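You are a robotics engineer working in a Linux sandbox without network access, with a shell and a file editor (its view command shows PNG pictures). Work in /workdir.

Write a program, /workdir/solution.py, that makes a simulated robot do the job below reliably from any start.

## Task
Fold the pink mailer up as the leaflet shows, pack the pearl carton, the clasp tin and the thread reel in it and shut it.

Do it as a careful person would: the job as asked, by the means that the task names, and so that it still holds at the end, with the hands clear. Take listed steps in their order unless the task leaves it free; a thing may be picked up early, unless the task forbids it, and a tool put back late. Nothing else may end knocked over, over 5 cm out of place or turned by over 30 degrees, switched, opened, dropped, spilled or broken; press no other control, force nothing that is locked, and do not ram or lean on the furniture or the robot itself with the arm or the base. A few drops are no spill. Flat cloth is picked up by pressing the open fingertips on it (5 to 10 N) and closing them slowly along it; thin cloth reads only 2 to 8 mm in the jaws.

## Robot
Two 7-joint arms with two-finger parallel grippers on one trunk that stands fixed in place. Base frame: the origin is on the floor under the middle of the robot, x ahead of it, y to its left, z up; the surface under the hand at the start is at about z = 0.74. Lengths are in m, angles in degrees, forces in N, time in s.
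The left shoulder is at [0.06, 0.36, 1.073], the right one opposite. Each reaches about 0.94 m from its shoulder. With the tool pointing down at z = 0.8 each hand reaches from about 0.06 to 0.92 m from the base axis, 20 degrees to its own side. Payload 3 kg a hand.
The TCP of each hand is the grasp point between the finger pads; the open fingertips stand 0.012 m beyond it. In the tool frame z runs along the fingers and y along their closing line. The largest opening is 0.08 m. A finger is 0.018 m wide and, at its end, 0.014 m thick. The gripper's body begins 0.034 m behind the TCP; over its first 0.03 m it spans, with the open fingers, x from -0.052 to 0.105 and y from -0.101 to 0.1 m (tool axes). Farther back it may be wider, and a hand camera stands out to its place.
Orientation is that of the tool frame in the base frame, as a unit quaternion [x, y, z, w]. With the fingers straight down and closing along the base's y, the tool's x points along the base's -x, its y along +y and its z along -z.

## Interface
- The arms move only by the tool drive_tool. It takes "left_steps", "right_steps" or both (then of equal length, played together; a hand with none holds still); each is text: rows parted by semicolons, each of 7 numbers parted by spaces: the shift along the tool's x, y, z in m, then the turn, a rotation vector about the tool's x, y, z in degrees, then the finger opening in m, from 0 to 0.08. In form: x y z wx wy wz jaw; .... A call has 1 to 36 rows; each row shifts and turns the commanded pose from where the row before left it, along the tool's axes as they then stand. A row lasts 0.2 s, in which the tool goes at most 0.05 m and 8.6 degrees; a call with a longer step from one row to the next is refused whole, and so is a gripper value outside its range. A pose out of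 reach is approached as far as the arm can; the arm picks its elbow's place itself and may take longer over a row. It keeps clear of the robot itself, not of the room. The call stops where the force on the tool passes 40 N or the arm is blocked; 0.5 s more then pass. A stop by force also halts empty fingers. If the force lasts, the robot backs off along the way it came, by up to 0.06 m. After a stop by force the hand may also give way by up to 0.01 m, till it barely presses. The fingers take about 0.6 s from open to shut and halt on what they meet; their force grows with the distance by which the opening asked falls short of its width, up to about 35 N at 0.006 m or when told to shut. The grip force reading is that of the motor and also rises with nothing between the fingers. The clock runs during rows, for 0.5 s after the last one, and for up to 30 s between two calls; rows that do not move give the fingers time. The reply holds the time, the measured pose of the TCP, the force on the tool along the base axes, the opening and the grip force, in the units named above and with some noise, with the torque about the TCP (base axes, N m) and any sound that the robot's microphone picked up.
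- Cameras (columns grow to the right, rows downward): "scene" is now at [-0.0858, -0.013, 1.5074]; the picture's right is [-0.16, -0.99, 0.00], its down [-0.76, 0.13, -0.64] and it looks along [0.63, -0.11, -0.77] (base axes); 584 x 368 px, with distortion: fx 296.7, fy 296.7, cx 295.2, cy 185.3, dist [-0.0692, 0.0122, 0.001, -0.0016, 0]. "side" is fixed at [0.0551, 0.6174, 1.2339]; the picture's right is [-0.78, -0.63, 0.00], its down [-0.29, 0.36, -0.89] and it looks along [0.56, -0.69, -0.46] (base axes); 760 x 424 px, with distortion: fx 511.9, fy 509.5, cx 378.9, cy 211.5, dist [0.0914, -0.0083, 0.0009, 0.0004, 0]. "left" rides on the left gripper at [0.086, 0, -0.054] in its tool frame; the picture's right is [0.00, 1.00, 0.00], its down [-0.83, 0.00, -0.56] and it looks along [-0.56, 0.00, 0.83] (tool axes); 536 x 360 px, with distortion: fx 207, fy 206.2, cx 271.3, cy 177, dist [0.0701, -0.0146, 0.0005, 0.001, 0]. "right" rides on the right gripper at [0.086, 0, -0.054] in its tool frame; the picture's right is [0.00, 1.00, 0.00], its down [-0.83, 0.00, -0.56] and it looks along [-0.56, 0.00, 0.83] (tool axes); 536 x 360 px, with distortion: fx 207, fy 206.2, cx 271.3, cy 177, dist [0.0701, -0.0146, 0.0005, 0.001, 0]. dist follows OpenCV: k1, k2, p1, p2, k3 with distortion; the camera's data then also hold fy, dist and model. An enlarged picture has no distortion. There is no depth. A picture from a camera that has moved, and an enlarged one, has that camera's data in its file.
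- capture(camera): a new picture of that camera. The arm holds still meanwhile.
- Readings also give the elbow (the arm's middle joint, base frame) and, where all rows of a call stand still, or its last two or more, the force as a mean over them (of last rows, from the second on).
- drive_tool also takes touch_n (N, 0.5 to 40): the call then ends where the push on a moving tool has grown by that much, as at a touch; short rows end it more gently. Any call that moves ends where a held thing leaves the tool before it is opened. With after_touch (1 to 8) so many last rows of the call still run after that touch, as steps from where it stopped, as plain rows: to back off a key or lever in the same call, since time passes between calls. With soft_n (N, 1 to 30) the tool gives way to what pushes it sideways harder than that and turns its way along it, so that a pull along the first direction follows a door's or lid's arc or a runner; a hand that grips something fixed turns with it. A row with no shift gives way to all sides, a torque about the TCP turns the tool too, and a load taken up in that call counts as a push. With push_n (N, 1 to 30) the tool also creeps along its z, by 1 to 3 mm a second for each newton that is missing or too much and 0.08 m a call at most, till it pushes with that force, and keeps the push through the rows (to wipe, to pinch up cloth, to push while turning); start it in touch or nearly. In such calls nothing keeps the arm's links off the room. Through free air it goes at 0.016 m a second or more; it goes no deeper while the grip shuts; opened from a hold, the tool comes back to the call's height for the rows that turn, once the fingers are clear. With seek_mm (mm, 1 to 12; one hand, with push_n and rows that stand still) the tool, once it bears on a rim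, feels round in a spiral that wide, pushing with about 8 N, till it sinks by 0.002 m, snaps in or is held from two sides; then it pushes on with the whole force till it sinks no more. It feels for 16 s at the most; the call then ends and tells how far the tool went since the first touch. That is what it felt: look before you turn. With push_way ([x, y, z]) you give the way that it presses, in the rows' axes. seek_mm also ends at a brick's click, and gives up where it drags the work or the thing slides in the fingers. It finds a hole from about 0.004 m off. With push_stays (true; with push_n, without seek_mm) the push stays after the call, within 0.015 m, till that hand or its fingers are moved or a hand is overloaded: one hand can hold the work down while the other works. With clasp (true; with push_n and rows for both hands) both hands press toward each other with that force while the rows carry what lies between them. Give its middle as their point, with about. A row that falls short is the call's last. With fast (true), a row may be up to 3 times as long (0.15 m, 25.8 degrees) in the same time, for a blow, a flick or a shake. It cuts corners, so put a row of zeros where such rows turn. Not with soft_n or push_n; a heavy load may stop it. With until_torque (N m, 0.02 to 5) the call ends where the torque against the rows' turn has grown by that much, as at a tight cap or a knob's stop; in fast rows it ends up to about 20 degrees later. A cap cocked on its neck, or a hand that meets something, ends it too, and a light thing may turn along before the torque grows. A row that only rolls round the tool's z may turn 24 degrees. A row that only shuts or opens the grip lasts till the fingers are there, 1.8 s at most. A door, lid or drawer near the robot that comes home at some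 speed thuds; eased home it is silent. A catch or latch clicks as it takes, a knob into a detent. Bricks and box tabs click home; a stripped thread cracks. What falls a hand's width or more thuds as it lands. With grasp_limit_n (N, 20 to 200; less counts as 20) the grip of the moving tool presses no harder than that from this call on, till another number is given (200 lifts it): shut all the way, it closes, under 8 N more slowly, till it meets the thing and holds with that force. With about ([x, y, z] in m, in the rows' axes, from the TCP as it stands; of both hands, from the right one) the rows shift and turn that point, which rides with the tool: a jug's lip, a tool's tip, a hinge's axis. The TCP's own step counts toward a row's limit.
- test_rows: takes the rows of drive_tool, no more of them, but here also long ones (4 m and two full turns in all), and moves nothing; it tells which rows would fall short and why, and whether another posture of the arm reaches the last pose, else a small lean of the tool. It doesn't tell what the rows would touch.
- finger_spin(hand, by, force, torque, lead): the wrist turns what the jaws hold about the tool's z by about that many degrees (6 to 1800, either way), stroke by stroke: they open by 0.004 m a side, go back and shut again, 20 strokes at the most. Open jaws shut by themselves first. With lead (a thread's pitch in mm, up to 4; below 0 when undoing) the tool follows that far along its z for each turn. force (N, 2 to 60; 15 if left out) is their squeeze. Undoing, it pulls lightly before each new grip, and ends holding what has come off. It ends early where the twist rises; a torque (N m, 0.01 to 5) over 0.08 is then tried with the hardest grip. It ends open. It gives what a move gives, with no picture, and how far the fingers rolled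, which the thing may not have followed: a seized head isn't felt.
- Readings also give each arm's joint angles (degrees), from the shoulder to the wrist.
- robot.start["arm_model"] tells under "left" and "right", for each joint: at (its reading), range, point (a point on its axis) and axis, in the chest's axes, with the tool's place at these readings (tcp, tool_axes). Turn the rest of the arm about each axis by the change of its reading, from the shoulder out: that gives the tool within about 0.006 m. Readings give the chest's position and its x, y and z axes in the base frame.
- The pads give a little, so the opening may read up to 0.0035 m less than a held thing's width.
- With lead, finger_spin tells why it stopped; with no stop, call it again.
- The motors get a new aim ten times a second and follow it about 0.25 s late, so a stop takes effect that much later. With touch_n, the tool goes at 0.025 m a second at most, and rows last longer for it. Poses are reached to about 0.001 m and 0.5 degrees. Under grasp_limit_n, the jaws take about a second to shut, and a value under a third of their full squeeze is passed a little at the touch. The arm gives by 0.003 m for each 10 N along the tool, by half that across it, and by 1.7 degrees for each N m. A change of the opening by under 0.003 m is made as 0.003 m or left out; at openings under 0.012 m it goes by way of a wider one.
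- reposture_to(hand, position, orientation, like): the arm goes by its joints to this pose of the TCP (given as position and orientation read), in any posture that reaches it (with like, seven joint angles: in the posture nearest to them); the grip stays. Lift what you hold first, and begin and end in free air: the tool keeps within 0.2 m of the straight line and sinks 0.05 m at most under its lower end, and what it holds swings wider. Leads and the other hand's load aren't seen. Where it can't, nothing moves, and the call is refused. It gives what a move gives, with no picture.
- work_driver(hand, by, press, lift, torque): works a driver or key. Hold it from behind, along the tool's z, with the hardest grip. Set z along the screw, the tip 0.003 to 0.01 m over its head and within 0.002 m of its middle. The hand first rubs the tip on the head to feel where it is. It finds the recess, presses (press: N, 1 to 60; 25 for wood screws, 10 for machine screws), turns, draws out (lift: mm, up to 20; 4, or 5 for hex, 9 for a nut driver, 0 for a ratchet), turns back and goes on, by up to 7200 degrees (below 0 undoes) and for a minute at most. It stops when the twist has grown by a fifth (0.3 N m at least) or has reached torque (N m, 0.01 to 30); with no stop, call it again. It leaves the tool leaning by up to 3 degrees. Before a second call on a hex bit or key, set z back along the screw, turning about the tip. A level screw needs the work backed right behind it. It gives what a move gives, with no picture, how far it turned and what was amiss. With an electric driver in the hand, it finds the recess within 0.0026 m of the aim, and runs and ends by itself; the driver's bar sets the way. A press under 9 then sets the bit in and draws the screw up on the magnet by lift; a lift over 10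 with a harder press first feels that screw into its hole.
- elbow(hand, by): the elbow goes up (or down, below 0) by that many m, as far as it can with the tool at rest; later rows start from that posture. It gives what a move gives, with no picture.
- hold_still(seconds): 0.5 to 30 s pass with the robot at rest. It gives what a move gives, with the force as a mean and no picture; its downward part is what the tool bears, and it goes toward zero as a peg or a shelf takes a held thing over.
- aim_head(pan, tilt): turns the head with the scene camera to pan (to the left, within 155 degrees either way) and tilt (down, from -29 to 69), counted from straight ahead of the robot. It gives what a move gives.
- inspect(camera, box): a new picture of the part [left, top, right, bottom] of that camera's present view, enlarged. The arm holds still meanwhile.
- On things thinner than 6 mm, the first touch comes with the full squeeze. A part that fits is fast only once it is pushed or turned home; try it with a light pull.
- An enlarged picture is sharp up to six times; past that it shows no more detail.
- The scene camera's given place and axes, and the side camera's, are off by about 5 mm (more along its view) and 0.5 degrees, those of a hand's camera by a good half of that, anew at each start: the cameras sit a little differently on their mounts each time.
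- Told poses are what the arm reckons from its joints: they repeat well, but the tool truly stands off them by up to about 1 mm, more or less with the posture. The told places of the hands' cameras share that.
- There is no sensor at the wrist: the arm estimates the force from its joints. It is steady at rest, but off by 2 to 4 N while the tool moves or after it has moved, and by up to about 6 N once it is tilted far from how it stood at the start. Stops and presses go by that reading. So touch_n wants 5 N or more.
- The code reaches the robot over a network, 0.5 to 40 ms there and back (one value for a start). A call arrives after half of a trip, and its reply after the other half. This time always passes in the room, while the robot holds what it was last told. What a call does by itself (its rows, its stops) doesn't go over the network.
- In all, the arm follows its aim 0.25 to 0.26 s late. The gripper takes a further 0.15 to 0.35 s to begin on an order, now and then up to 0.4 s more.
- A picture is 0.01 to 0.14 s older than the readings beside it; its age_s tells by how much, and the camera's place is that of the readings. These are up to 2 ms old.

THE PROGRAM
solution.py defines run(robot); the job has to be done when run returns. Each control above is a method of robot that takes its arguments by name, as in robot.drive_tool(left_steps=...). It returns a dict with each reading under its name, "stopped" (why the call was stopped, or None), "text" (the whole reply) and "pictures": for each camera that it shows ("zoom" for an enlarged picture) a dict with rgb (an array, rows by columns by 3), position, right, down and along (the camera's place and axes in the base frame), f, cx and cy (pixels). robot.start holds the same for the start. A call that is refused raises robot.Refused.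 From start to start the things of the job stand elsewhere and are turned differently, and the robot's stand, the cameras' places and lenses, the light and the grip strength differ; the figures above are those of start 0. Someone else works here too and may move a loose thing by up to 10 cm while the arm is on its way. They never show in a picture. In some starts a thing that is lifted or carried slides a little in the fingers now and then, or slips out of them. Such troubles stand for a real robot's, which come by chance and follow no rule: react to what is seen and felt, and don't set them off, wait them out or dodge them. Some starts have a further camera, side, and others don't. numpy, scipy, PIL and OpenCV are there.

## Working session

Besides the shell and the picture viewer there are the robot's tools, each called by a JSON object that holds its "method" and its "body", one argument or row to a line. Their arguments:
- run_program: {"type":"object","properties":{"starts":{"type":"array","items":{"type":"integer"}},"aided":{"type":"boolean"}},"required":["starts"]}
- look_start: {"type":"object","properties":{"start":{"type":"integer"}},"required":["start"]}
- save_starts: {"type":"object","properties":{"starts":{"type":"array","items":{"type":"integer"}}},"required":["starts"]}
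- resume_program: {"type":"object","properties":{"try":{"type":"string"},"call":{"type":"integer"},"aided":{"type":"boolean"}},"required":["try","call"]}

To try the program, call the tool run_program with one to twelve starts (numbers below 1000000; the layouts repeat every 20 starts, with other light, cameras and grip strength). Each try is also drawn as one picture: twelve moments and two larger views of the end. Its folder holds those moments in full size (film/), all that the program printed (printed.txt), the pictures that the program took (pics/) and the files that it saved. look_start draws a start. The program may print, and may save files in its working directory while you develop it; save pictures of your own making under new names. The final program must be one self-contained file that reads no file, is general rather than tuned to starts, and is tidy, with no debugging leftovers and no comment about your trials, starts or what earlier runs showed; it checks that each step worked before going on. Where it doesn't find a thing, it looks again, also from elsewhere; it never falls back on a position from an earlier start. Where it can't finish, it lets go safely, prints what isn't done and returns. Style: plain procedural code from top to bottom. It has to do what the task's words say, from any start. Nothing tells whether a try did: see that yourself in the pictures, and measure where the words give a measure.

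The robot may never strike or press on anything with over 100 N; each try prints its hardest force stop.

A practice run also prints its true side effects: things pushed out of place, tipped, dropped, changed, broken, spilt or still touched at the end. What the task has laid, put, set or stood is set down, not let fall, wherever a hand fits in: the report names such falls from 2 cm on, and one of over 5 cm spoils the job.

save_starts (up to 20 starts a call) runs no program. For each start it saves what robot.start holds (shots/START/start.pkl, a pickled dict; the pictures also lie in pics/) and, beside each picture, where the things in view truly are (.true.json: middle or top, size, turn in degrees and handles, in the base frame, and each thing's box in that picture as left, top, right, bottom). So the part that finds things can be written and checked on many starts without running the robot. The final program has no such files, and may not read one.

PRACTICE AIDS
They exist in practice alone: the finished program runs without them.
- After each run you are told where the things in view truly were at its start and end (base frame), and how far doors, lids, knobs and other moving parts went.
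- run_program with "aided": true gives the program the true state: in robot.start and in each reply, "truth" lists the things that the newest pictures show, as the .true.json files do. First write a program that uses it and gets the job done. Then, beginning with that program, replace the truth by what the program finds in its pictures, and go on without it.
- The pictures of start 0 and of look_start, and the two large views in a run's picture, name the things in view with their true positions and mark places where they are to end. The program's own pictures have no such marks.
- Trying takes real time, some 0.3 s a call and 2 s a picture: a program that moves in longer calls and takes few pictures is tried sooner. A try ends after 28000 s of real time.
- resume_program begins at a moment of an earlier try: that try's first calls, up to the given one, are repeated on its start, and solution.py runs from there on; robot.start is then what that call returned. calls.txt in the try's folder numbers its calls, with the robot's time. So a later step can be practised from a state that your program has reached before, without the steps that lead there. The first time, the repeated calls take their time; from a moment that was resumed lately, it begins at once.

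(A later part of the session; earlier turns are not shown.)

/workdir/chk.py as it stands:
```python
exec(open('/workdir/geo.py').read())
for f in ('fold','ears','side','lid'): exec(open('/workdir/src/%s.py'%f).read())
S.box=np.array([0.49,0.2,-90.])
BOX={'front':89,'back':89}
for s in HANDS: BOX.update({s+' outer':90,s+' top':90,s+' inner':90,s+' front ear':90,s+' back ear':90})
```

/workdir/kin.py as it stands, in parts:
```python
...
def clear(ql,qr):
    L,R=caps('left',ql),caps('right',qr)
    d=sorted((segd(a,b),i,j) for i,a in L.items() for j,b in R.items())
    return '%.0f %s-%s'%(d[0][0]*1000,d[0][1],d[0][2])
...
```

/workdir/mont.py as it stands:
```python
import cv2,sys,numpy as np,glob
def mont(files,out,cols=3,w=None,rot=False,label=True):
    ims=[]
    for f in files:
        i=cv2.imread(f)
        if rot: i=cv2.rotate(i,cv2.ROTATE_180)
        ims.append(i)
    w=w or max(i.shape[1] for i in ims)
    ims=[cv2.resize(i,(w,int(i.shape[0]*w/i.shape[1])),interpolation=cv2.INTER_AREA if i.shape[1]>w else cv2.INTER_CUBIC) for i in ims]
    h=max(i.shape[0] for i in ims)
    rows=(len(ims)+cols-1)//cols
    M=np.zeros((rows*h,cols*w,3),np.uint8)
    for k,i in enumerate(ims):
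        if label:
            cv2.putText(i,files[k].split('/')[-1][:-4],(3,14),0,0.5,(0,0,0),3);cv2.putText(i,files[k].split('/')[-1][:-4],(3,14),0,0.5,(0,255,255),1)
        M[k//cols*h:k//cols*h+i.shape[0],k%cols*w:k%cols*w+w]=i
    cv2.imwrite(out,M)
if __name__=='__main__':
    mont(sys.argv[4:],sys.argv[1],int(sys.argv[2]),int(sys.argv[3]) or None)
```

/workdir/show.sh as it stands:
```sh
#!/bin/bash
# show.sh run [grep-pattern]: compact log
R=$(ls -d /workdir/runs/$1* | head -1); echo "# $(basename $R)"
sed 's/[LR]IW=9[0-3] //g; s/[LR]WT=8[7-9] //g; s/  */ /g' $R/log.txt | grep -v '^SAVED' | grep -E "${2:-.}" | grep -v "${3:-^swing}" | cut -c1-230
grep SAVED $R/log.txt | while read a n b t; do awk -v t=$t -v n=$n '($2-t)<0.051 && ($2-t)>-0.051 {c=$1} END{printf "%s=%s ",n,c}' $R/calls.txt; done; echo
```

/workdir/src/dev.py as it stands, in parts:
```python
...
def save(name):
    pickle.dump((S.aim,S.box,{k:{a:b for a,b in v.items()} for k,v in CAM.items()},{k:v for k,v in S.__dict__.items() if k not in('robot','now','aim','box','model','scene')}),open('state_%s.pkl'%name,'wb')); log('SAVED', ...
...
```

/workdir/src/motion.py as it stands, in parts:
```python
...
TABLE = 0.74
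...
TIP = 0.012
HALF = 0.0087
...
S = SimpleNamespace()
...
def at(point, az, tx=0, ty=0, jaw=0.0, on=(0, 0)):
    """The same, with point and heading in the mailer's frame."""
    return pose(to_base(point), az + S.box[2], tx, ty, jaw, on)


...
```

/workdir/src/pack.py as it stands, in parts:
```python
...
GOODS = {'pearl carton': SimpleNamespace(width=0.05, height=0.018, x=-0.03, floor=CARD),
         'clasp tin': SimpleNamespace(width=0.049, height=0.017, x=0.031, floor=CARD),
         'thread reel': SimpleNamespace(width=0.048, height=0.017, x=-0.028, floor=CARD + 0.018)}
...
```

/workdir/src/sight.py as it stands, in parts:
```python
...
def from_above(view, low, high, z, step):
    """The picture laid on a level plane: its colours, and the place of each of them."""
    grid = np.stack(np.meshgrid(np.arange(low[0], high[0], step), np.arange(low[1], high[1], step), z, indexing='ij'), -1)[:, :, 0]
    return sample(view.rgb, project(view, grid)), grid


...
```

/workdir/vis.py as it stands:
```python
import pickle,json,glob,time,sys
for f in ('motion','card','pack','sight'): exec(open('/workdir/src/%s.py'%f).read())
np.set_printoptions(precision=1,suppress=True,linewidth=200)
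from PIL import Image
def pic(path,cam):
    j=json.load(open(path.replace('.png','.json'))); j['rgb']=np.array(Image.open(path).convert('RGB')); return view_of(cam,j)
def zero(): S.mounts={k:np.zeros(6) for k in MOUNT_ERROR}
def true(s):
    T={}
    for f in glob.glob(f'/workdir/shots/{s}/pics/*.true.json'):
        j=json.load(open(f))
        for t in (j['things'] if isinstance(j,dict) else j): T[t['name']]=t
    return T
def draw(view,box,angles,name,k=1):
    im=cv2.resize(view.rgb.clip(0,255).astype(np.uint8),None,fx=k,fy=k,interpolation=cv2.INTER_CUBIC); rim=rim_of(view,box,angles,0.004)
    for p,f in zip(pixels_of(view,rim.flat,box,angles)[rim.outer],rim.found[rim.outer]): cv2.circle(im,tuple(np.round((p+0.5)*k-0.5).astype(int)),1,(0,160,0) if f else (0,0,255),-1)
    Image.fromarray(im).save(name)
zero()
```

```bash
cd /workdir && ./show.sh 086 . xxx; ./show.sh 087
```

```text
# 086_start0
== shut t=794
swing left [-28. 34. 32. 91. -15. 101. -84.] err [ 0. -0.3 -0.3] BW=68 FW=77 M(-108 -157 53 y55 t67) RBE=80 RFE=86 RIW=60 ROW=42 RWT=38
l12 l[0.2 1.6 147.7] F[-2 1 -0] g67.1 BW=68 FW=77 M(-108 -157 53 y55 t67) RBE=80 RFE=86 RIW=60 ROW=42 RWT=38 
l30 l[-0.2 -20.3 126.0] F[-3 -0 2] g67.1 BW=68 FW=77 M(-108 -157 53 y55 t67) RBE=80 RFE=86 RIW=60 ROW=42 RWT=38 
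l48 l[0.7 -35.1 99.1] F[-4 -1 1] g67.1 BW=68 FW=77 LBE=73 M(-108 -157 53 y55 t67) RBE=80 RFE=86 RIW=60 ROW=42 RWT=38 
l56 l[0.1 -39.8 86.5] F[-2 -2 -1] g67.1 BW=68 FW=77 LBE=73 M(-108 -157 53 y55 t67) RBE=80 RFE=86 RIW=60 ROW=42 RWT=38 
l64 l[0.1 -41.4 72.7] F[-3 -2 -1] g67.1 BW=68 FW=77 LBE=73 M(-108 -157 53 y55 t67) RBE=80 RFE=86 RIW=60 ROW=42 RWT=38 
l80 l[0.3 22.0 71.5] F[-4 -3 -0] g79.4 BW=68 FW=77 LBE=73 M(-108 -157 53 y55 t67) RBE=80 RFE=86 RIW=60 ROW=42 RWT=38 
l96 l[-0.6 21.5 62.5] F[-2 -2 1] g79.4 BW=68 FW=77 LBE=73 M(-108 -157 53 y55 t67) RBE=80 RFE=86 RIW=60 ROW=42 RWT=38 
off l[0.6 -13.4 78.7] F[-2 1 -1] g79.4 BW=68 FW=77 M(-108 -157 53 y55 t67) RBE=80 RFE=86 RIW=60 ROW=42 RWT=38 
down l[0.4 -14.3 58.8] F[-1 -1 -1] g79.4 BW=72 FW=77 LBE=73 M(-108 -156 51 y55 t68) RBE=80 RFE=86 RIW=63 ROW=43 RWT=39 
end l[-120.2 -14.3 150.9] F[-2 2 -0] g79.4 BW=72 FW=77 LBE=73 M(-110 -156 54 y55 t70) RBE=80 RFE=86 RIW=63 ROW=43 RWT=39 
swing left [ 59. -16. -88. 131. -21. 51. -76.] err [-0.4 -0.3 -0.1] BW=72 FW=77 LBE=73 M(-110 -156 54 y55 t70) RFE=86 RIW=63
LOOK 0.01 [496.4 191.4 -92.8] err [-159.4 119.6 55.8] L 91/0
shut=324 
# 087_start0
PROBE every row is in reach [ 22. 44. 27. 102. -22. 42. 61.]
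TROUBLE the right hand fell short ['job:1148', 'go:352', 'go:148']
abort l[-422.6 -0.9 240.3] F[-5 -1 -2] g39.7 r[81.3 2.3 42.4] F[2 1 31] g19.9 BW=79 FW=93 LBE=74 M(108 -101 54 y14 t75) RBE=80 RFE=88 RIW=64 ROW=52 
J [59, -16, -88, 131, -21, 52, -76] [22, 44, 27, 102, -22, 42, 61]
```

```bash
cd /workdir && for r in runs/0[4-8]*; do if grep -qE "RWT=[6-9]|LWT=[6-9]" $r/log.txt 2>/dev/null; then n=$(grep -cE "^(squeeze|press|open|home|z[0-9]|sq|dn|j[0-9])" $r/log.txt); c=$(grep -c click $r/log.txt); echo -n "$(basename $r):$n/$c "; fi; done; echo; for r in $(grep -l click runs/0[4-7]*/log.txt | head -12); do echo "# $r"; grep -B4 -A1 click $r | sed 's/l\[[^]]*\] F\[[^]]*\] g[0-9.]* r/r/; s/M([^)]*)//; s/  */ /g; s/[LR]LW=-[0-9]* //; s/LBE=[0-9]* //' | cut -c1-130; done | head -70
```

```text
057_start0:0/0 059_start0:10/0 061_start0:8/0 062_start0:5/0 063_start0:8/0 065_start0:6/0 066_start0:4/0 067_start0:9/0 068_start0:9/1 069_start0:2/0 070_start0:4/0 071_start0:5/0 072_start0:3/1 073_start0:3/1 074_start0:8/1 075_start0:0/0 076_start0:0/0 077_start0:0/0 078_start0:0/0 079_start0:1/0 080_start0:0/0 081_start0:0/0 082_start0:0/0 083_start0:0/0 085_start0:8/2 
# runs/068_start0/log.txt
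SAVED loose clock 353.2
z24 r[85.2 3.1 24.4] F[-1 -1 3] g9.3 BW=84 FW=91 RIW=112 RWT=68 
z21 r[85.3 2.8 21.8] F[-1 -1 3] g9.3 BW=84 FW=91 RIW=111 RWT=69 
z18 r[85.2 2.8 21.2] F[1 -3 8] g9.9 BW=84 FW=86 RIW=106 RWT=74 
z15 r[84.8 3.1 20.6] F[3 -5 13] g10.3 BW=85 FW=88 RIW=99 RWT=80 heard: click, click
SAVED down clock 358.9
# runs/072_start0/log.txt
z24 r[55.6 -56.6 41.7] F[1 -2 1] g2.9 BW=88 FW=87 LIW=45 LWT=98 RIW=91 RWT=88 
squeeze r[205.7 -89.0 117.6] F[-1 -1 1] g39.9 BW=87 FW=87 LIW=110 LWT=70 RIW=91 RWT=88 
press r[205.8 -89.7 117.8] F[-0 -1 1] g39.9 BW=89 FW=89 LIW=98 LWT=82 RIW=91 RWT=88 heard: click, click
TROUBLE stopped in row 3 (left hand): the force on the tool passed its limit at 40 N (the readings are from after the stop); the c
# runs/073_start0/log.txt
z24 r[55.6 -56.6 41.7] F[1 -2 1] g2.9 BW=88 FW=87 LIW=45 LWT=98 RIW=91 RWT=88 
squeeze r[205.7 -89.0 117.6] F[-1 -1 1] g39.9 BW=87 FW=87 LIW=110 LWT=70 RIW=91 RWT=88 
press r[205.8 -89.5 117.8] F[-1 -1 1] g39.9 BW=87 FW=87 LIW=104 LWT=77 RIW=91 RWT=88 
TROUBLE stopped in row 1 (left hand): the force on the tool passed its limit at 52 N (the readings are from after the stop); the c
abort r[205.7 -89.0 117.5] F[-0 -0 0] g39.9 BW=89 FW=89 LIW=86 LWT=93 RIW=91 RWT=88 heard: click, click
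J [-21, 24, 24, 144, -38, 16, 38] [-17, 19, 56, 149, -10, 6, -45]
# runs/074_start0/log.txt
squeeze r[205.7 -89.0 117.6] F[-1 -1 1] g39.9 BW=89 FW=89 LIW=96 LWT=84 RIW=91 RWT=88 
lean l[-84.1 2.7 20.0] F[-4 -4 11] g13.7 BW=89 FW=89 LIW=96 LWT=85 RIW=91 RWT=88 
press l[-84.4 2.7 20.0] F[-3 -3 14] g9.7 BW=89 FW=89 LIW=96 LWT=85 RIW=91 RWT=88 
home l[-83.7 3.1 19.2] F[-2 -4 21] g19.6 BW=89 FW=89 LIW=90 LWT=90 RIW=91 RWT=88 
clicked True
up r[205.6 -89.0 117.5] F[-1 -1 1] g39.9 BW=89 FW=89 LIW=90 LWT=89 RWT=88 
```

```bash
cd /workdir && for r in 068 069 070 071 072 073 074; do ./show.sh $r | sed 's/M([^)]*)//; s/  */ /g; s/[LR]LW=-[0-9]* //; s/LBE=[0-9]* //; s/r\[205[^]]*\] F\[[^]]*\] g39.9//' | cut -c1-150 | grep -E "^(#|z|sq|press|open|home|lean|j|g|up|click|h|free|[a-z]*=)"; done; sed -n '/^def job/,$p' runs/068_start0/solution.py;  sed -n '/^def latch_side/,/^$/p' runs/074_start0/solution.py
```

```text
# 068_start0
z28 l[-72.8 -51.8 23.0] F[-8 0 6] g2.9 r[89.8 2.4 28.7] F[-1 -0 3] g40.7 BW=89 FW=91 RIW=66 ROW=89 RWT=76 
j20 l[-72.6 -51.6 23.2] F[-4 1 8] g2.9 r[89.6 2.1 29.0] F[-2 -1 0] g20.3 BW=89 FW=91 RWT=73 
j14 l[-72.5 -51.5 23.1] F[-7 -1 7] g2.9 r[89.7 1.8 31.2] F[-2 -1 -3] g13.7 BW=89 FW=91 RIW=101 RWT=72 
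j9 l[-73.1 -51.1 24.3] F[-2 -4 12] g2.9 r[84.3 2.1 30.8] F[-3 -3 0] g9.7 BW=85 FW=91 RIW=111 RWT=69 
z24 l[-73.9 -51.6 24.0] F[-2 -4 12] g7.8 r[85.2 3.1 24.4] F[-1 -1 3] g9.3 BW=84 FW=91 RIW=112 RWT=68 
z21 l[-73.9 -51.6 24.0] F[-2 -4 12] g7.8 r[85.3 2.8 21.8] F[-1 -1 3] g9.3 BW=84 FW=91 RIW=111 RWT=69 
z18 l[-73.9 -51.8 24.0] F[-2 -4 12] g7.8 r[85.2 2.8 21.2] F[1 -3 8] g9.9 BW=84 FW=86 RIW=106 RWT=74 
z15 l[-74.1 -51.9 23.9] F[-2 -5 12] g7.8 r[84.8 3.1 20.6] F[3 -5 13] g10.3 BW=85 FW=88 RIW=99 RWT=80 heard: click, click
open l[-74.4 -51.9 23.5] F[-4 -5 10] g7.8 r[83.9 3.6 20.3] F[2 -3 12] g29.6 BW=87 FW=88 RIW=99 RWT=81 
up l[-74.5 -51.5 23.5] F[-3 -5 10] g7.8 r[84.8 2.6 89.5] F[-1 -1 -0] g29.6 FW=88 RIW=99 RWT=80 
j9=141 loose=142 down=146 
# 069_start0
z12 l[-74.1 -52.2 23.7] F[-3 -5 11] g7.8 r[84.3 3.3 20.3] F[4 -6 19] g10.3 BW=86 FW=88 RIW=99 RWT=80 
z9 l[-74.1 -52.2 23.7] F[-3 -5 11] g7.8 r[84.3 3.3 20.2] F[5 -8 25] g10.6 BW=86 FW=88 RIW=99 RWT=81 
# 070_start0
z12 l[-74.1 -52.2 23.7] F[-3 -5 11] g7.8 r[84.3 3.3 20.3] F[3 -6 19] g10.3 BW=86 FW=88 RIW=99 RWT=80 
z9 l[-74.1 -52.2 23.7] F[-3 -5 11] g7.8 r[84.3 3.3 20.2] F[5 -8 25] g10.6 BW=86 FW=88 RIW=99 RWT=81 
up l[-224.1 -81.8 99.2] F[-2 -2 -1] g39.7 r[84.7 2.7 99.6] F[-1 -1 0] g29.5 BW=88 FW=88 
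hold r[54.5 -56.6 41.1] F[-0 -1 -0] g2.9 BW=88 FW=88 
j40 l[-51.0 -1.2 56.9] F[-2 -0 4] g40.5 r[55.3 -56.6 41.7] F[0 -2 2] g2.9 FW=87 LIW=9 LOW=88 LWT=98 
z28 l[-90.0 2.8 28.9] F[-4 -2 4] g38.4 r[55.6 -56.6 41.7] F[1 -2 1] g2.9 BW=88 FW=87 LIW=43 LWT=98 
one=153 ears=171 over=180 z28=183 
# 071_start0
z24 l[-69.5 2.7 24.8] F[-4 -1 3] g38.6 BW=88 FW=87 LIW=45 LWT=98 
j30 l[-69.7 2.6 24.1] F[-4 -1 -0] g29.1 BW=88 FW=88 LIW=56 LWT=98 
j24 l[-69.7 2.7 24.2] F[-4 -0 1] g23.2 BW=88 FW=88 LIW=63 LWT=98 
j18 l[-69.3 2.9 24.9] F[-4 -2 1] g21.1 BW=88 FW=88 LIW=73 LWT=90 
j14 l[-69.5 2.6 25.1] F[-4 0 5] g18.1 BW=88 FW=88 LIW=88 LWT=79 
z24=186 
# 072_start0
z24 l[-70.3 1.5 25.7] F[-5 0 4] g38.4 r[55.6 -56.6 41.7] F[1 -2 1] g2.9 BW=88 FW=87 LIW=45 LWT=98 
squeeze l[-84.6 1.8 25.0] F[-4 1 -0] g9.1  BW=87 FW=87 LIW=110 LWT=70 
press l[-83.9 2.6 23.2] F[-2 -10 34] g9.3  BW=89 FW=89 LIW=98 LWT=82 heard: click, click
# 073_start0
z24 l[-70.3 1.5 25.7] F[-5 0 4] g38.4 r[55.6 -56.6 41.7] F[1 -2 1] g2.9 BW=88 FW=87 LIW=45 LWT=98 
squeeze l[-84.6 1.8 25.0] F[-4 1 -0] g9.1  BW=87 FW=87 LIW=110 LWT=70 
press l[-84.0 2.4 24.2] F[-3 -9 29] g9.3  BW=87 FW=87 LIW=104 LWT=77 
# 074_start0
z24 l[-70.3 1.5 25.7] F[-5 0 4] g38.4 r[55.6 -56.6 41.7] F[1 -2 1] g2.9 BW=88 FW=87 LIW=45 LWT=98 
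squeeze l[-84.6 1.8 25.0] F[-4 1 -0] g9.1  BW=87 FW=87 LIW=110 LWT=70 
lean l[-84.3 2.8 21.6] F[-5 -5 16] g14.3 BW=87 FW=87 LIW=109 LWT=70 
press l[-84.2 2.9 21.6] F[-5 -4 16] g10.4 BW=87 FW=87 LIW=109 LWT=69 
squeeze l[-83.7 2.2 24.9] F[-3 1 1] g10.1  BW=87 FW=87 LIW=109 LWT=69 
lean l[-84.2 2.9 21.6] F[-3 -4 17] g14.1 BW=87 FW=87 LIW=109 LWT=70 
press l[-84.6 3.2 21.5] F[-3 -6 16] g9.1 BW=87 FW=87 LIW=108 LWT=72 
squeeze l[-84.5 2.0 24.7] F[-3 0 0] g9.7  BW=89 FW=89 LIW=96 LWT=84 
lean l[-84.1 2.7 20.0] F[-4 -4 11] g13.7 BW=89 FW=89 LIW=96 LWT=85 
press l[-84.4 2.7 20.0] F[-3 -3 14] g9.7 BW=89 FW=89 LIW=96 LWT=85 
home l[-83.7 3.1 19.2] F[-2 -4 21] g19.6 BW=89 FW=89 LWT=90 
clicked True
up l[-84.9 1.4 99.1] F[-2 -1 0] g29.6  BW=89 FW=89 
hold r[55.3 -56.4 41.3] F[-1 -2 0] g2.9 BW=89 FW=89 
free BW=89 FW=89 TF=41 
box=211 held=215 
def job():
    load('066_start0/state_over.pkl'); h='right'; g=S.grip; hand='left'; S.held=S.aim['left']
    over = lambda y, z, jaw: on_front(g, 94.5, jaw, (0, y, z))
    q=seen_from(S.aim[h],np.array([0,0.04*SIDE[h],TIP]))
    go({h:[pose(q.p,*q.a,j,(0,j/2*SIDE[h])) for j in np.linspace(0.076,0.04,10)]},rest=3)
    gg({h:[ast(h,z,0.04) for z in (0.05,0.028)]},v=0.004); status('z28')
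    gg({h:[ast(h,0.028,j) for j in (0.036,0.032,0.028,0.024,0.02)]}); status('j20')
    gg({h:[ast(h,0.03,0.017),ast(h,0.031,0.014)]}); status('j14')
    mid=lambda z,j: sided(h,(0.0845,0.003,z),-90,0,0,j)
    gg({h:mid(0.031,0.0095)},rest=4); status('j9'); save('j9')
    S.held=over(0.0003,0,0.008); go({hand:S.held},rest=4); status('loose'); save('loose')
    for z in (0.024,0.021,0.018,0.015):
        gg({h:mid(z,0.0095)},v=0.002,rest=2); status('z%d'%(z*1000))
    save('down')
    go({h:mid(0.0151,0.03)},rest=4); status('open')
    gg({h:mid(0.09,0.03)},v=0.01,rest=4); status('up')
    shot('scene',(0.05,0,0.05),0.15)
def latch_side_wall(hand, is_braced):
    """The jaws squeeze the inner wall upright, and the hand's underside presses its tabs into their slots."""
    astride = lambda x, z, jaw: sided(hand, (x, 0.002, z), -90, jaw=jaw)
    holder, clicks = other(hand), S.clicks
    go({hand: [astride(0.07, 0.05, 0.04), astride(0.07, 0.024, 0.04)]}, v=0.004)
    status('z24')
    go({hand: [astride(0.09 - jaw / 2, 0.024, jaw) for jaw in (0.036, 0.032, 0.028, 0.024)]}, rest=2)
    if not is_braced:
        let_go(holder)
    for attempt in range(5):
        go({hand: astride(0.082, 0.024, 0.019)}, v=0.002, rest=2)
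        go({hand: astride(0.083, 0.024, 0.014)}, rest=3)
        go({hand: astride(0.0845, 0.025, 0.0095)}, rest=5)
        status('squeeze')
        if gap(hand) > 0.0115:
            continue
        go({hand: astride(0.0845, 0.024, 0.014)}, rest=3)
        if is_braced:
            go({holder: shifted(holder, (0, 0.0003, 0), 0.008)}, rest=4)
        go({hand: astride(0.0845, 0.016, 0.014)}, v=0.002, rest=2)
        status('lean', hand[0])
        go({hand: astride(0.0845, 0.0158, 0.0095)}, rest=6)
        status('press', hand[0])
        if S.clicks > clicks:
            break
    if is_braced:
        let_go(holder)
    go({hand: astride(0.0845, 0.017, 0.02)}, rest=4)
    go({hand: astride(0.0845, 0.012, 0.02)}, v=0.002, rest=3)
    status('home', hand[0])
    go({hand: astride(0.0845, 0.1, 0.03)}, v=0.008)
    return S.clicks > clicks
```

```bash
cd /workdir && ./show.sh 085_start15 . xxx | tail -8; ./show.sh 085_start10 . xxx | tail -12;  ./show.sh 085_start0 . xxx | sed -n '/raise_walls/,/first_ear/p' | grep swing
```

```text
swing right [ 85. -17. -65. 139. -20. 50. -55.] err [-0. -0.1 -0.2] M(1 1 2 y0 t0)
LOOK 0.87 [332. 168.5 -88.3] err [ 1. -0.5 0.3]
== raise_walls t=119
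swing left [ -60. 34. 85. 148. -24. 56. -128.] err [0. 0.7 0.1] M(1 1 2 y0 t0)
TROUBLE it found no way there; nothing moved ['job:1130', 'stages:1129', 'raise_walls:1048', 'raise_front_wall:445', 'swing:359']
abort l[19.3 20.0 120.1] F[-2 1 1] r[373.4 156.8 240.0] F[1 0 -2] M(1 1 2 y0 t0) 
J [-60, 34, 85, 148, -24, 56, -128] [85, -17, -64, 139, -20, 50, -55]
placed=67 
up r[39.0 -54.4 38.5] F[3 -3 6] g2.9 FW=90 M(0 -0 2 y-0 t0) 
swing left [ -43. 38. 57. 115. -27. 70. -150.] err [-0.2 -0. 0. ] FW=88 M(1 -0 2 y0 t0)
tilt l[-50.4 86.1 3.6] F[0 -1 14] g39.4 r[40.0 -16.0 115.8] F[-0 -1 -3] g2.9 BW=45 FW=50 M(1 18 41 y0 t46) 
free l[-50.7 85.0 139.8] F[2 -0 1] g39.7 r[39.8 -48.4 149.4] F[-1 -2 -2] g40.0 BW=16 FW=74 M(1 3 17 y0 t16) 
swing right [-15. 27. 56. 136. 2. 12. -58.] err [-0.4 0. -0.4] BW=16 FW=74 M(1 3 17 y0 t16)
down l[-50.7 84.9 139.8] F[2 -1 1] g39.7 r[150.5 -2.9 3.3] F[0 -3 6] BW=16 FW=74 M(1 1 1 y0 t0) 
swing left [ -1. 63. 22. 46. -14. 98. -166.] err [ 0.1 0.2 -0.1] BW=16 FW=74 M(1 1 1 y0 t0)
PROBE every row is in reach [ 8. 82. 18. 25. -12. 96. -165.]
TROUBLE left hand out of reach, approached as far as the arm can: row 8 (row 8: the arm is stretched; short by 0.008 m and 0.0 degrees) ['job:1130', 'stages:1129', 'raise_walls:1055', 'raise_lid:531', 'go:352', 'go:148']
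abort l[20.0 293.3 52.2] F[1 -0 2] r[150.5 -2.6 3.2] F[-1 -1 7] BW=16 FW=74 M(1 1 2 y0 t0) left hand out of reach, approached as far as the arm can: row 8 (row 8: the arm is stretched; short by 0.008 m and 0.0 degrees)
J [8, 82, 18, 25, -12, 96, -165] [6, 46, 35, 128, -5, -3, -57]
placed=67 front=78 set=105 
swing left [ -50. 34. 76. 139. -22. 59. -132.] err [0.4 0.2 0.3] M(0 1 2 y-0 t0)
swing right [101. 18. -34. 143. -41. 2. 108.] err [-0.1 -0.3 0.1] M(0 1 2 y-0 t0)
swing left [ 59. -16. -88. 131. -21. 51. -76.] err [-0.1 0.2 0. ] FW=54 M(0 5 2 y-0 t0)
swing right [ 86. -18. -65. 139. -21. 50. -54.] err [0. 0.3 0.3] M(0 5 2 y-0 t0)
swing right [123. -10. -68. 156. -58. 29. 16.] err [-0.2 0.2 -0. ] FW=54 M(-0 1 2 y-0 t0)
swing right [ 28. 20. 39. 133. -54. 36. 19.] err [-0.3 0.2 0.1] FW=54 M(-0 1 2 y-0 t0)
swing right [124. -10. -69. 156. -58. 29. 15.] err [-0.1 -0.1 -0. ] FW=64 M(1 1 2 y-0 t0)
swing right [ 28. 20. 39. 133. -54. 35. 19.] err [-0.2 -0.3 -0.2] FW=64 M(1 1 2 y-0 t0)
swing right [ 86. -18. -65. 139. -21. 50. -55.] err [-0.2 -0.2 0.2] M(1 1 2 y-0 t0)
swing right [130. -17. -86. 163. -2. -0. -48.] err [ 0.3 0.1 -0.1] FW=76 M(0 2 2 y0 t0)
swing right [ 17. 20. 40. 143. -2. -0. -36.] err [ 0.2 -0.3 0.3] FW=76 M(0 2 2 y0 t0)
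swing left [ -60. 34. 72. 134. -28. 64. -145.] err [-0.2 -0.2 0.3] FW=88 M(-0 -0 2 y0 t0)
swing right [-21. 23. 68. 148. 1. 3. -50.] err [-0.4 0.4 0.4] BW=17 FW=74 M(1 3 17 y0 t17)
swing left [ -12. 42. 28. 87. -13. 80. -161.] err [-0.1 -0.4 -0. ] BW=17 FW=74 M(1 -0 2 y0 t0)
swing left [ 59. -16. -88. 131. -21. 52. -75.] err [0. 0.1 0. ] BW=79 FW=74 M(-0 -2 2 y1 t0) RLW=-8
swing right [ 85. -17. -64. 139. -21. 50. -55.] err [-0.3 0.2 0.3] M(-0 -2 2 y1 t0) RLW=-8
```

View /workdir/runs/085_start15/film.png

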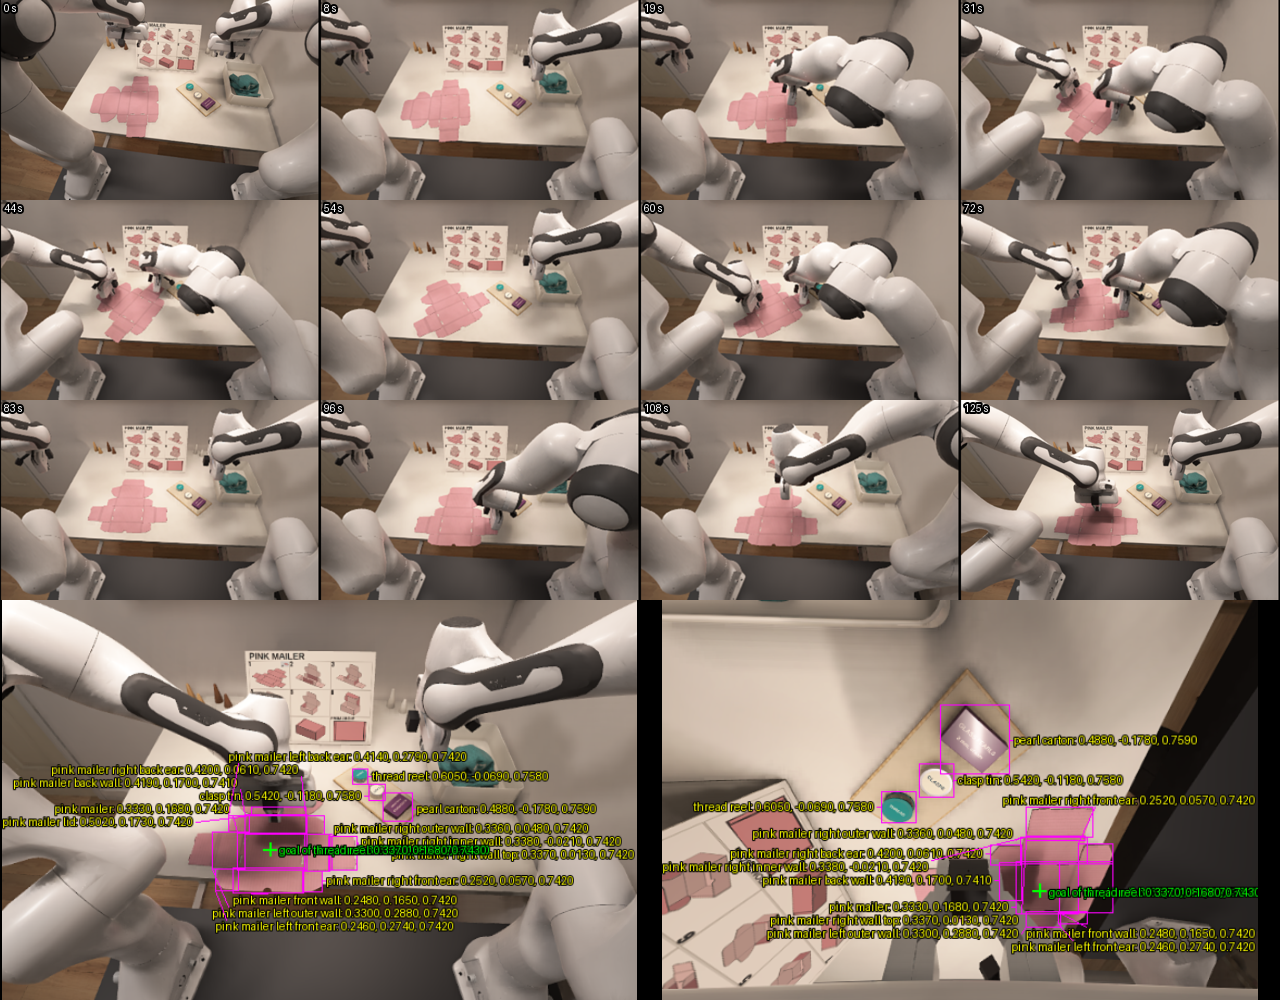

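```bash
cd /workdir && cat > /tmp/t.py <<'E'
exec(open('/workdir/chk.py').read())
finger = lambda out, z, lean, up=0,ty=-15: at((0.04, -0.054 - out, z), -90, lean, ty, on=(-HALF, -0.012, TIP - up))
holder = dict(az=90, tx=26, jaw=0.04, on=(HALF, 0))
for X,Y in ((0.33,0.16),(0.33,0.2),(0.38,0.16),(0.48,0.16),(0.48,0.25)):
    S.box=np.array([X,Y,-90.])
    ql,_=ik('left',at((0.02,-0.01,0),**holder),35)
    for w in (20,0,-20):
        o=[]
        for q in (finger(0.083,0.1,18),finger(0.067,0,18,0.013),finger(-0.015,0.05,23)):
            j,e=ik('right',q,w); o.append('%s%s %s'%(np.round(j).astype(int).tolist(),'!' if e>0.005 else '',clear(ql,j)))
        print(X,Y,w,*o)
E
python3 /tmp/t.py
```

```text
0.33 0.16 20 [118, 19, -43, 146, -35, 2, 111] 70 w6-block [98, 40, -10, 134, 53, -14, 35] 73 block-block [105, 34, -28, 139, 32, -9, 49] 17 block-fing
0.33 0.16 0 [127, 21, -48, 147, -12, 1, 93] 70 w6-block [103, 39, -19, 139, 26, -13, 62] 73 block-block [106, 34, -31, 141, 18, -10, 60] 17 block-fing
0.33 0.16 -20 [130, 22, -48, 148, 2, 0, 82] 70 w6-block [107, 40, -27, 140, -2, -13, 87] 73 block-block [107, 34, -36, 141, 0, -10, 76] 17 block-fing
0.33 0.2 20 [107, 21, -31, 138, -35, 7, 111] 68 w6-block [106, 42, -21, 132, 27, -8, 62] 72 block-block [106, 37, -33, 134, 9, -5, 69] 17 block-fing
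0.33 0.2 0 [115, 22, -37, 139, -22, 5, 101] 68 w6-block [106, 42, -23, 133, 16, -8, 72] 72 block-block [106, 36, -33, 134, 5, -5, 73] 17 block-fing
0.33 0.2 -20 [124, 25, -43, 140, 3, 4, 82] 68 w6-block [106, 42, -26, 133, -1, -8, 87] 73 block-block [106, 36, -34, 134, 0, -5, 77] 17 block-fing
0.38 0.16 20 [100, 18, -33, 143, -43, 2, 111] 67 w6-block [88, 40, -6, 132, 51, -15, 29] 73 block-block [95, 34, -24, 136, 30, -10, 44] 17 block-fing
0.38 0.16 0 [115, 21, -41, 146, -8, -1, 83] 67 w6-block [93, 39, -16, 137, 23, -14, 57] 73 block-block [95, 34, -27, 137, 16, -10, 56] 17 block-fing
0.38 0.16 -20 [117, 22, -42, 146, 3, -1, 75] 67 w6-block [97, 40, -25, 138, -5, -14, 83] 73 block-block [96, 34, -31, 138, -2, -10, 72] 17 block-fing
0.48 0.16 20 [54, 21, 1, 133, -59, 7, 111] 62 w6-block [75, 42, -7, 128, 34, -12, 33] 73 block-block [76, 37, -18, 127, 16, -7, 44] 14 w6-w7
0.48 0.16 0 [88, 22, -26, 139, -6, -1, 69] 62 w6-block [76, 41, -12, 130, 14, -12, 52] 73 block-block [75, 36, -19, 128, 7, -7, 52] 14 w6-w7
0.48 0.16 -20 [91, 23, -27, 139, 5, -1, 60] 62 w6-block [78, 41, -18, 130, -11, -12, 75] 73 block-block [75, 36, -21, 128, -4, -7, 62] 14 w6-w7
0.48 0.25 20 [42, 32, 21, 117, -60, 20, 111] 60 w6-block [64, 46, -5, 109, -53, 5, 111] 72 block-block [43, 43, 12, 105, -68, 17, 111] 10 w6-w7
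0.48 0.25 0 [80, 30, -15, 122, -17, 9, 82] 60 w6-block [79, 47, -15, 114, -6, -1, 74] 73 block-block [73, 43, -17, 111, -18, 4, 77] 10 w6-w7
0.48 0.25 -20 [94, 33, -27, 122, 12, 8, 60] 60 w6-block [81, 48, -16, 114, 3, -1, 66] 73 block-block [80, 44, -21, 111, 6, 3, 59] 10 w6-w7
```

```bash
cd /workdir && python3 mont.py pics/a.png 3 536 runs/085_start0/pics/{284_right,296_right,308_right,281_zoom,305_zoom,318_zoom}.png; python3 - <<'E'
exec(open('/workdir/vis.py').read())
for s in range(20):
    T=true(s); g=lambda n:(np.round(np.array(T[n]['centre'][:2])*1000).astype(int).tolist(),int(T[n]['yaw'])) if n in T else None
    print(s,*[g(n) for n in GOODS],[ (n,g(n)) for n in T if not n.startswith('pink') and n not in GOODS and 'board' not in n and 'goal' not in n])
print(T['pearl carton']['size'],T['clasp tin']['size'],T['thread reel']['size'])
E
```

```text
Traceback (most recent call last):
  File "<stdin>", line 4, in <module>
  File "<stdin>", line 3, in <lambda>
KeyError: 'yaw'
```

View /workdir/pics/a.png

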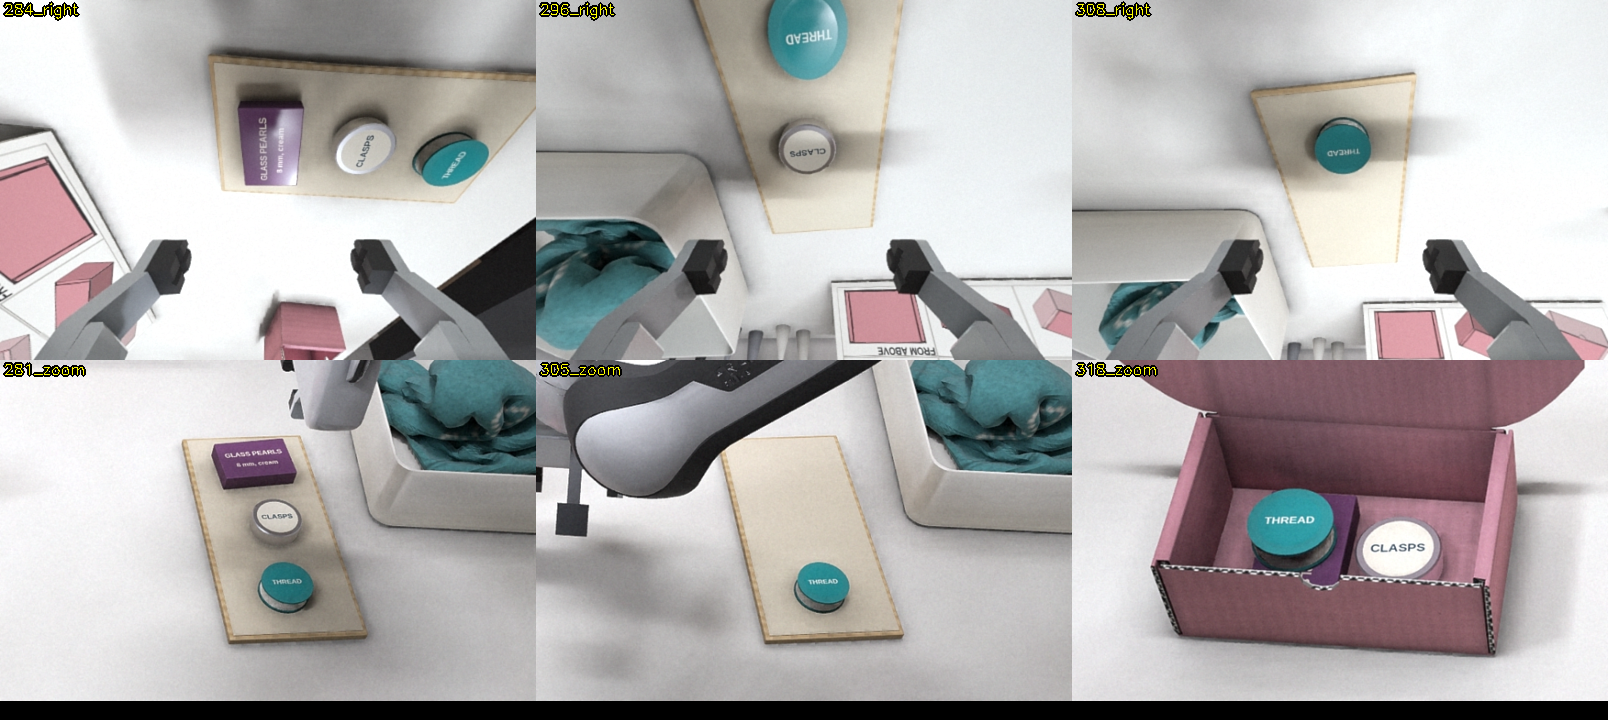

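```bash
cd /workdir && cat > /tmp/t.py <<'E'
exec(open('/workdir/vis.py').read())
ims=[]
for s in range(20):
    v=pic(glob.glob(f'shots/{s}/pics/*scene.png')[0],'scene'); T=true(s)
    rgb,grid=from_above(v,(0.28,-0.6),(0.95,0.1),TABLE+0.0,0.0023)
    im=np.ascontiguousarray(rgb.clip(0,255).astype(np.uint8))
    for n in GOODS:
        if n in T:
            c=T[n]['centre']; cv2.circle(im,(int((c[1]+0.6)/0.0023),int((c[0]-0.28)/0.0023)),int(0.105/0.0023),(255,0,0),1)
    im=np.ascontiguousarray(im[::-1,::-1]); cv2.putText(im,str(s),(3,18),0,0.6,(0,0,255),2); ims.append(im)
Image.fromarray(np.vstack([np.hstack(ims[i:i+5]) for i in range(0,20,5)])).save('pics/a.png')
print(T['pearl carton'],T['clasp tin'],T['thread reel'])
E
python3 /tmp/t.py
```

```text
{'name': 'pearl carton', 'centre': [0.435, -0.226, 0.759], 'size': [0.075, 0.05, 0.018], 'yaw': 92.0, 'tilt': 0, 'foot_top_z': [0.75, 0.768]} {'name': 'clasp tin', 'centre': [0.515, -0.224, 0.758], 'size': [0.049, 0.049, 0.017], 'yaw': 88.0, 'tilt': 0, 'foot_top_z': [0.75, 0.767]} {'name': 'thread reel', 'centre': [0.595, -0.236, 0.758], 'size': [0.048, 0.048, 0.017], 'yaw': 88.0, 'tilt': 0, 'foot_top_z': [0.75, 0.767], 'box': [-15, 51, 0, 82]}
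```

View /workdir/pics/a.png

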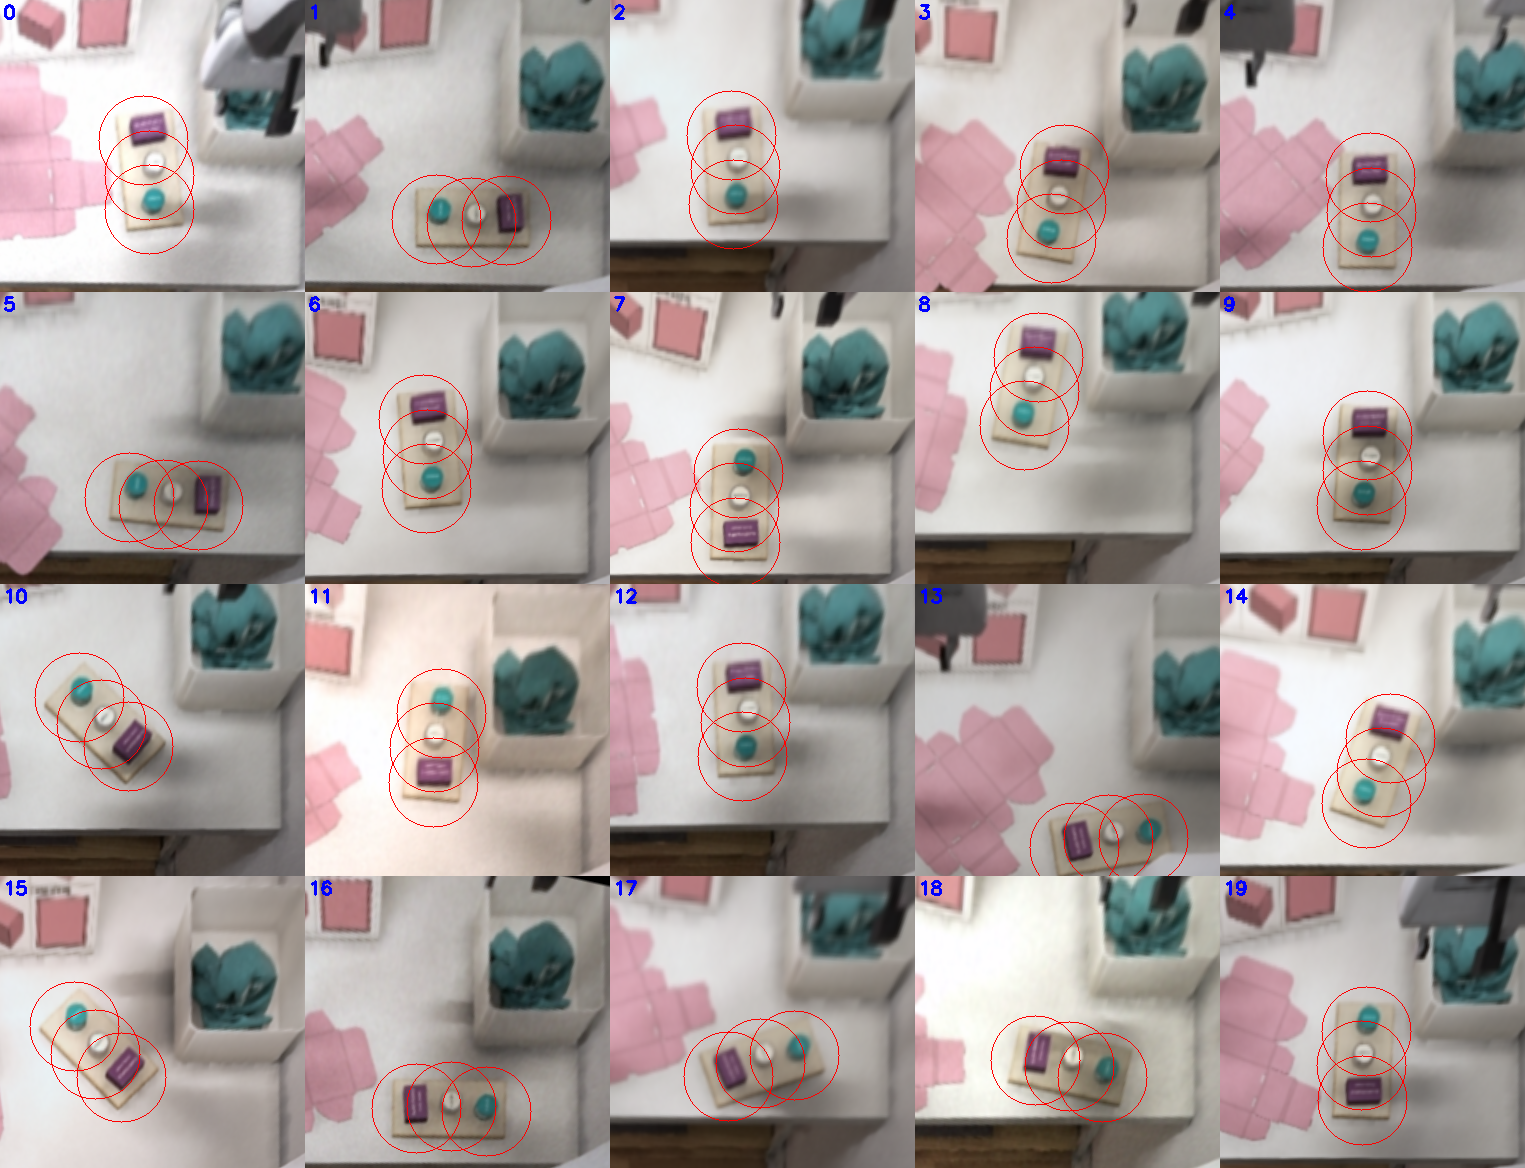

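```bash
cd /workdir && cat > /tmp/t.py <<'E'
exec(open('/workdir/vis.py').read())
V=[pic('runs/085_start0/pics/%s.png'%n,c) for n,c in (('296_right','right'),('305_zoom','scene'))]
rows=[]
for v in V:
    row=[]
    for z in (0,0.06,0.08,0.10,0.12):
        rgb,grid=from_above(v,(0.5,-0.48),(0.8,-0.25),TABLE+z,0.001)
        im=np.ascontiguousarray(rgb.clip(0,255).astype(np.uint8)[::-1,::-1])
        for k in range(0,300,50): im[k,::3]=(255,0,0)
        for k in range(0,230,50): im[::3,k]=(255,0,0)
        cv2.putText(im,str(z),(3,18),0,0.6,(0,0,255),2); row.append(im)
    rows.append(np.hstack(row))
Image.fromarray(np.vstack(rows)).save('pics/a.png')
E
python3 /tmp/t.py
```

```text
(no output)
```

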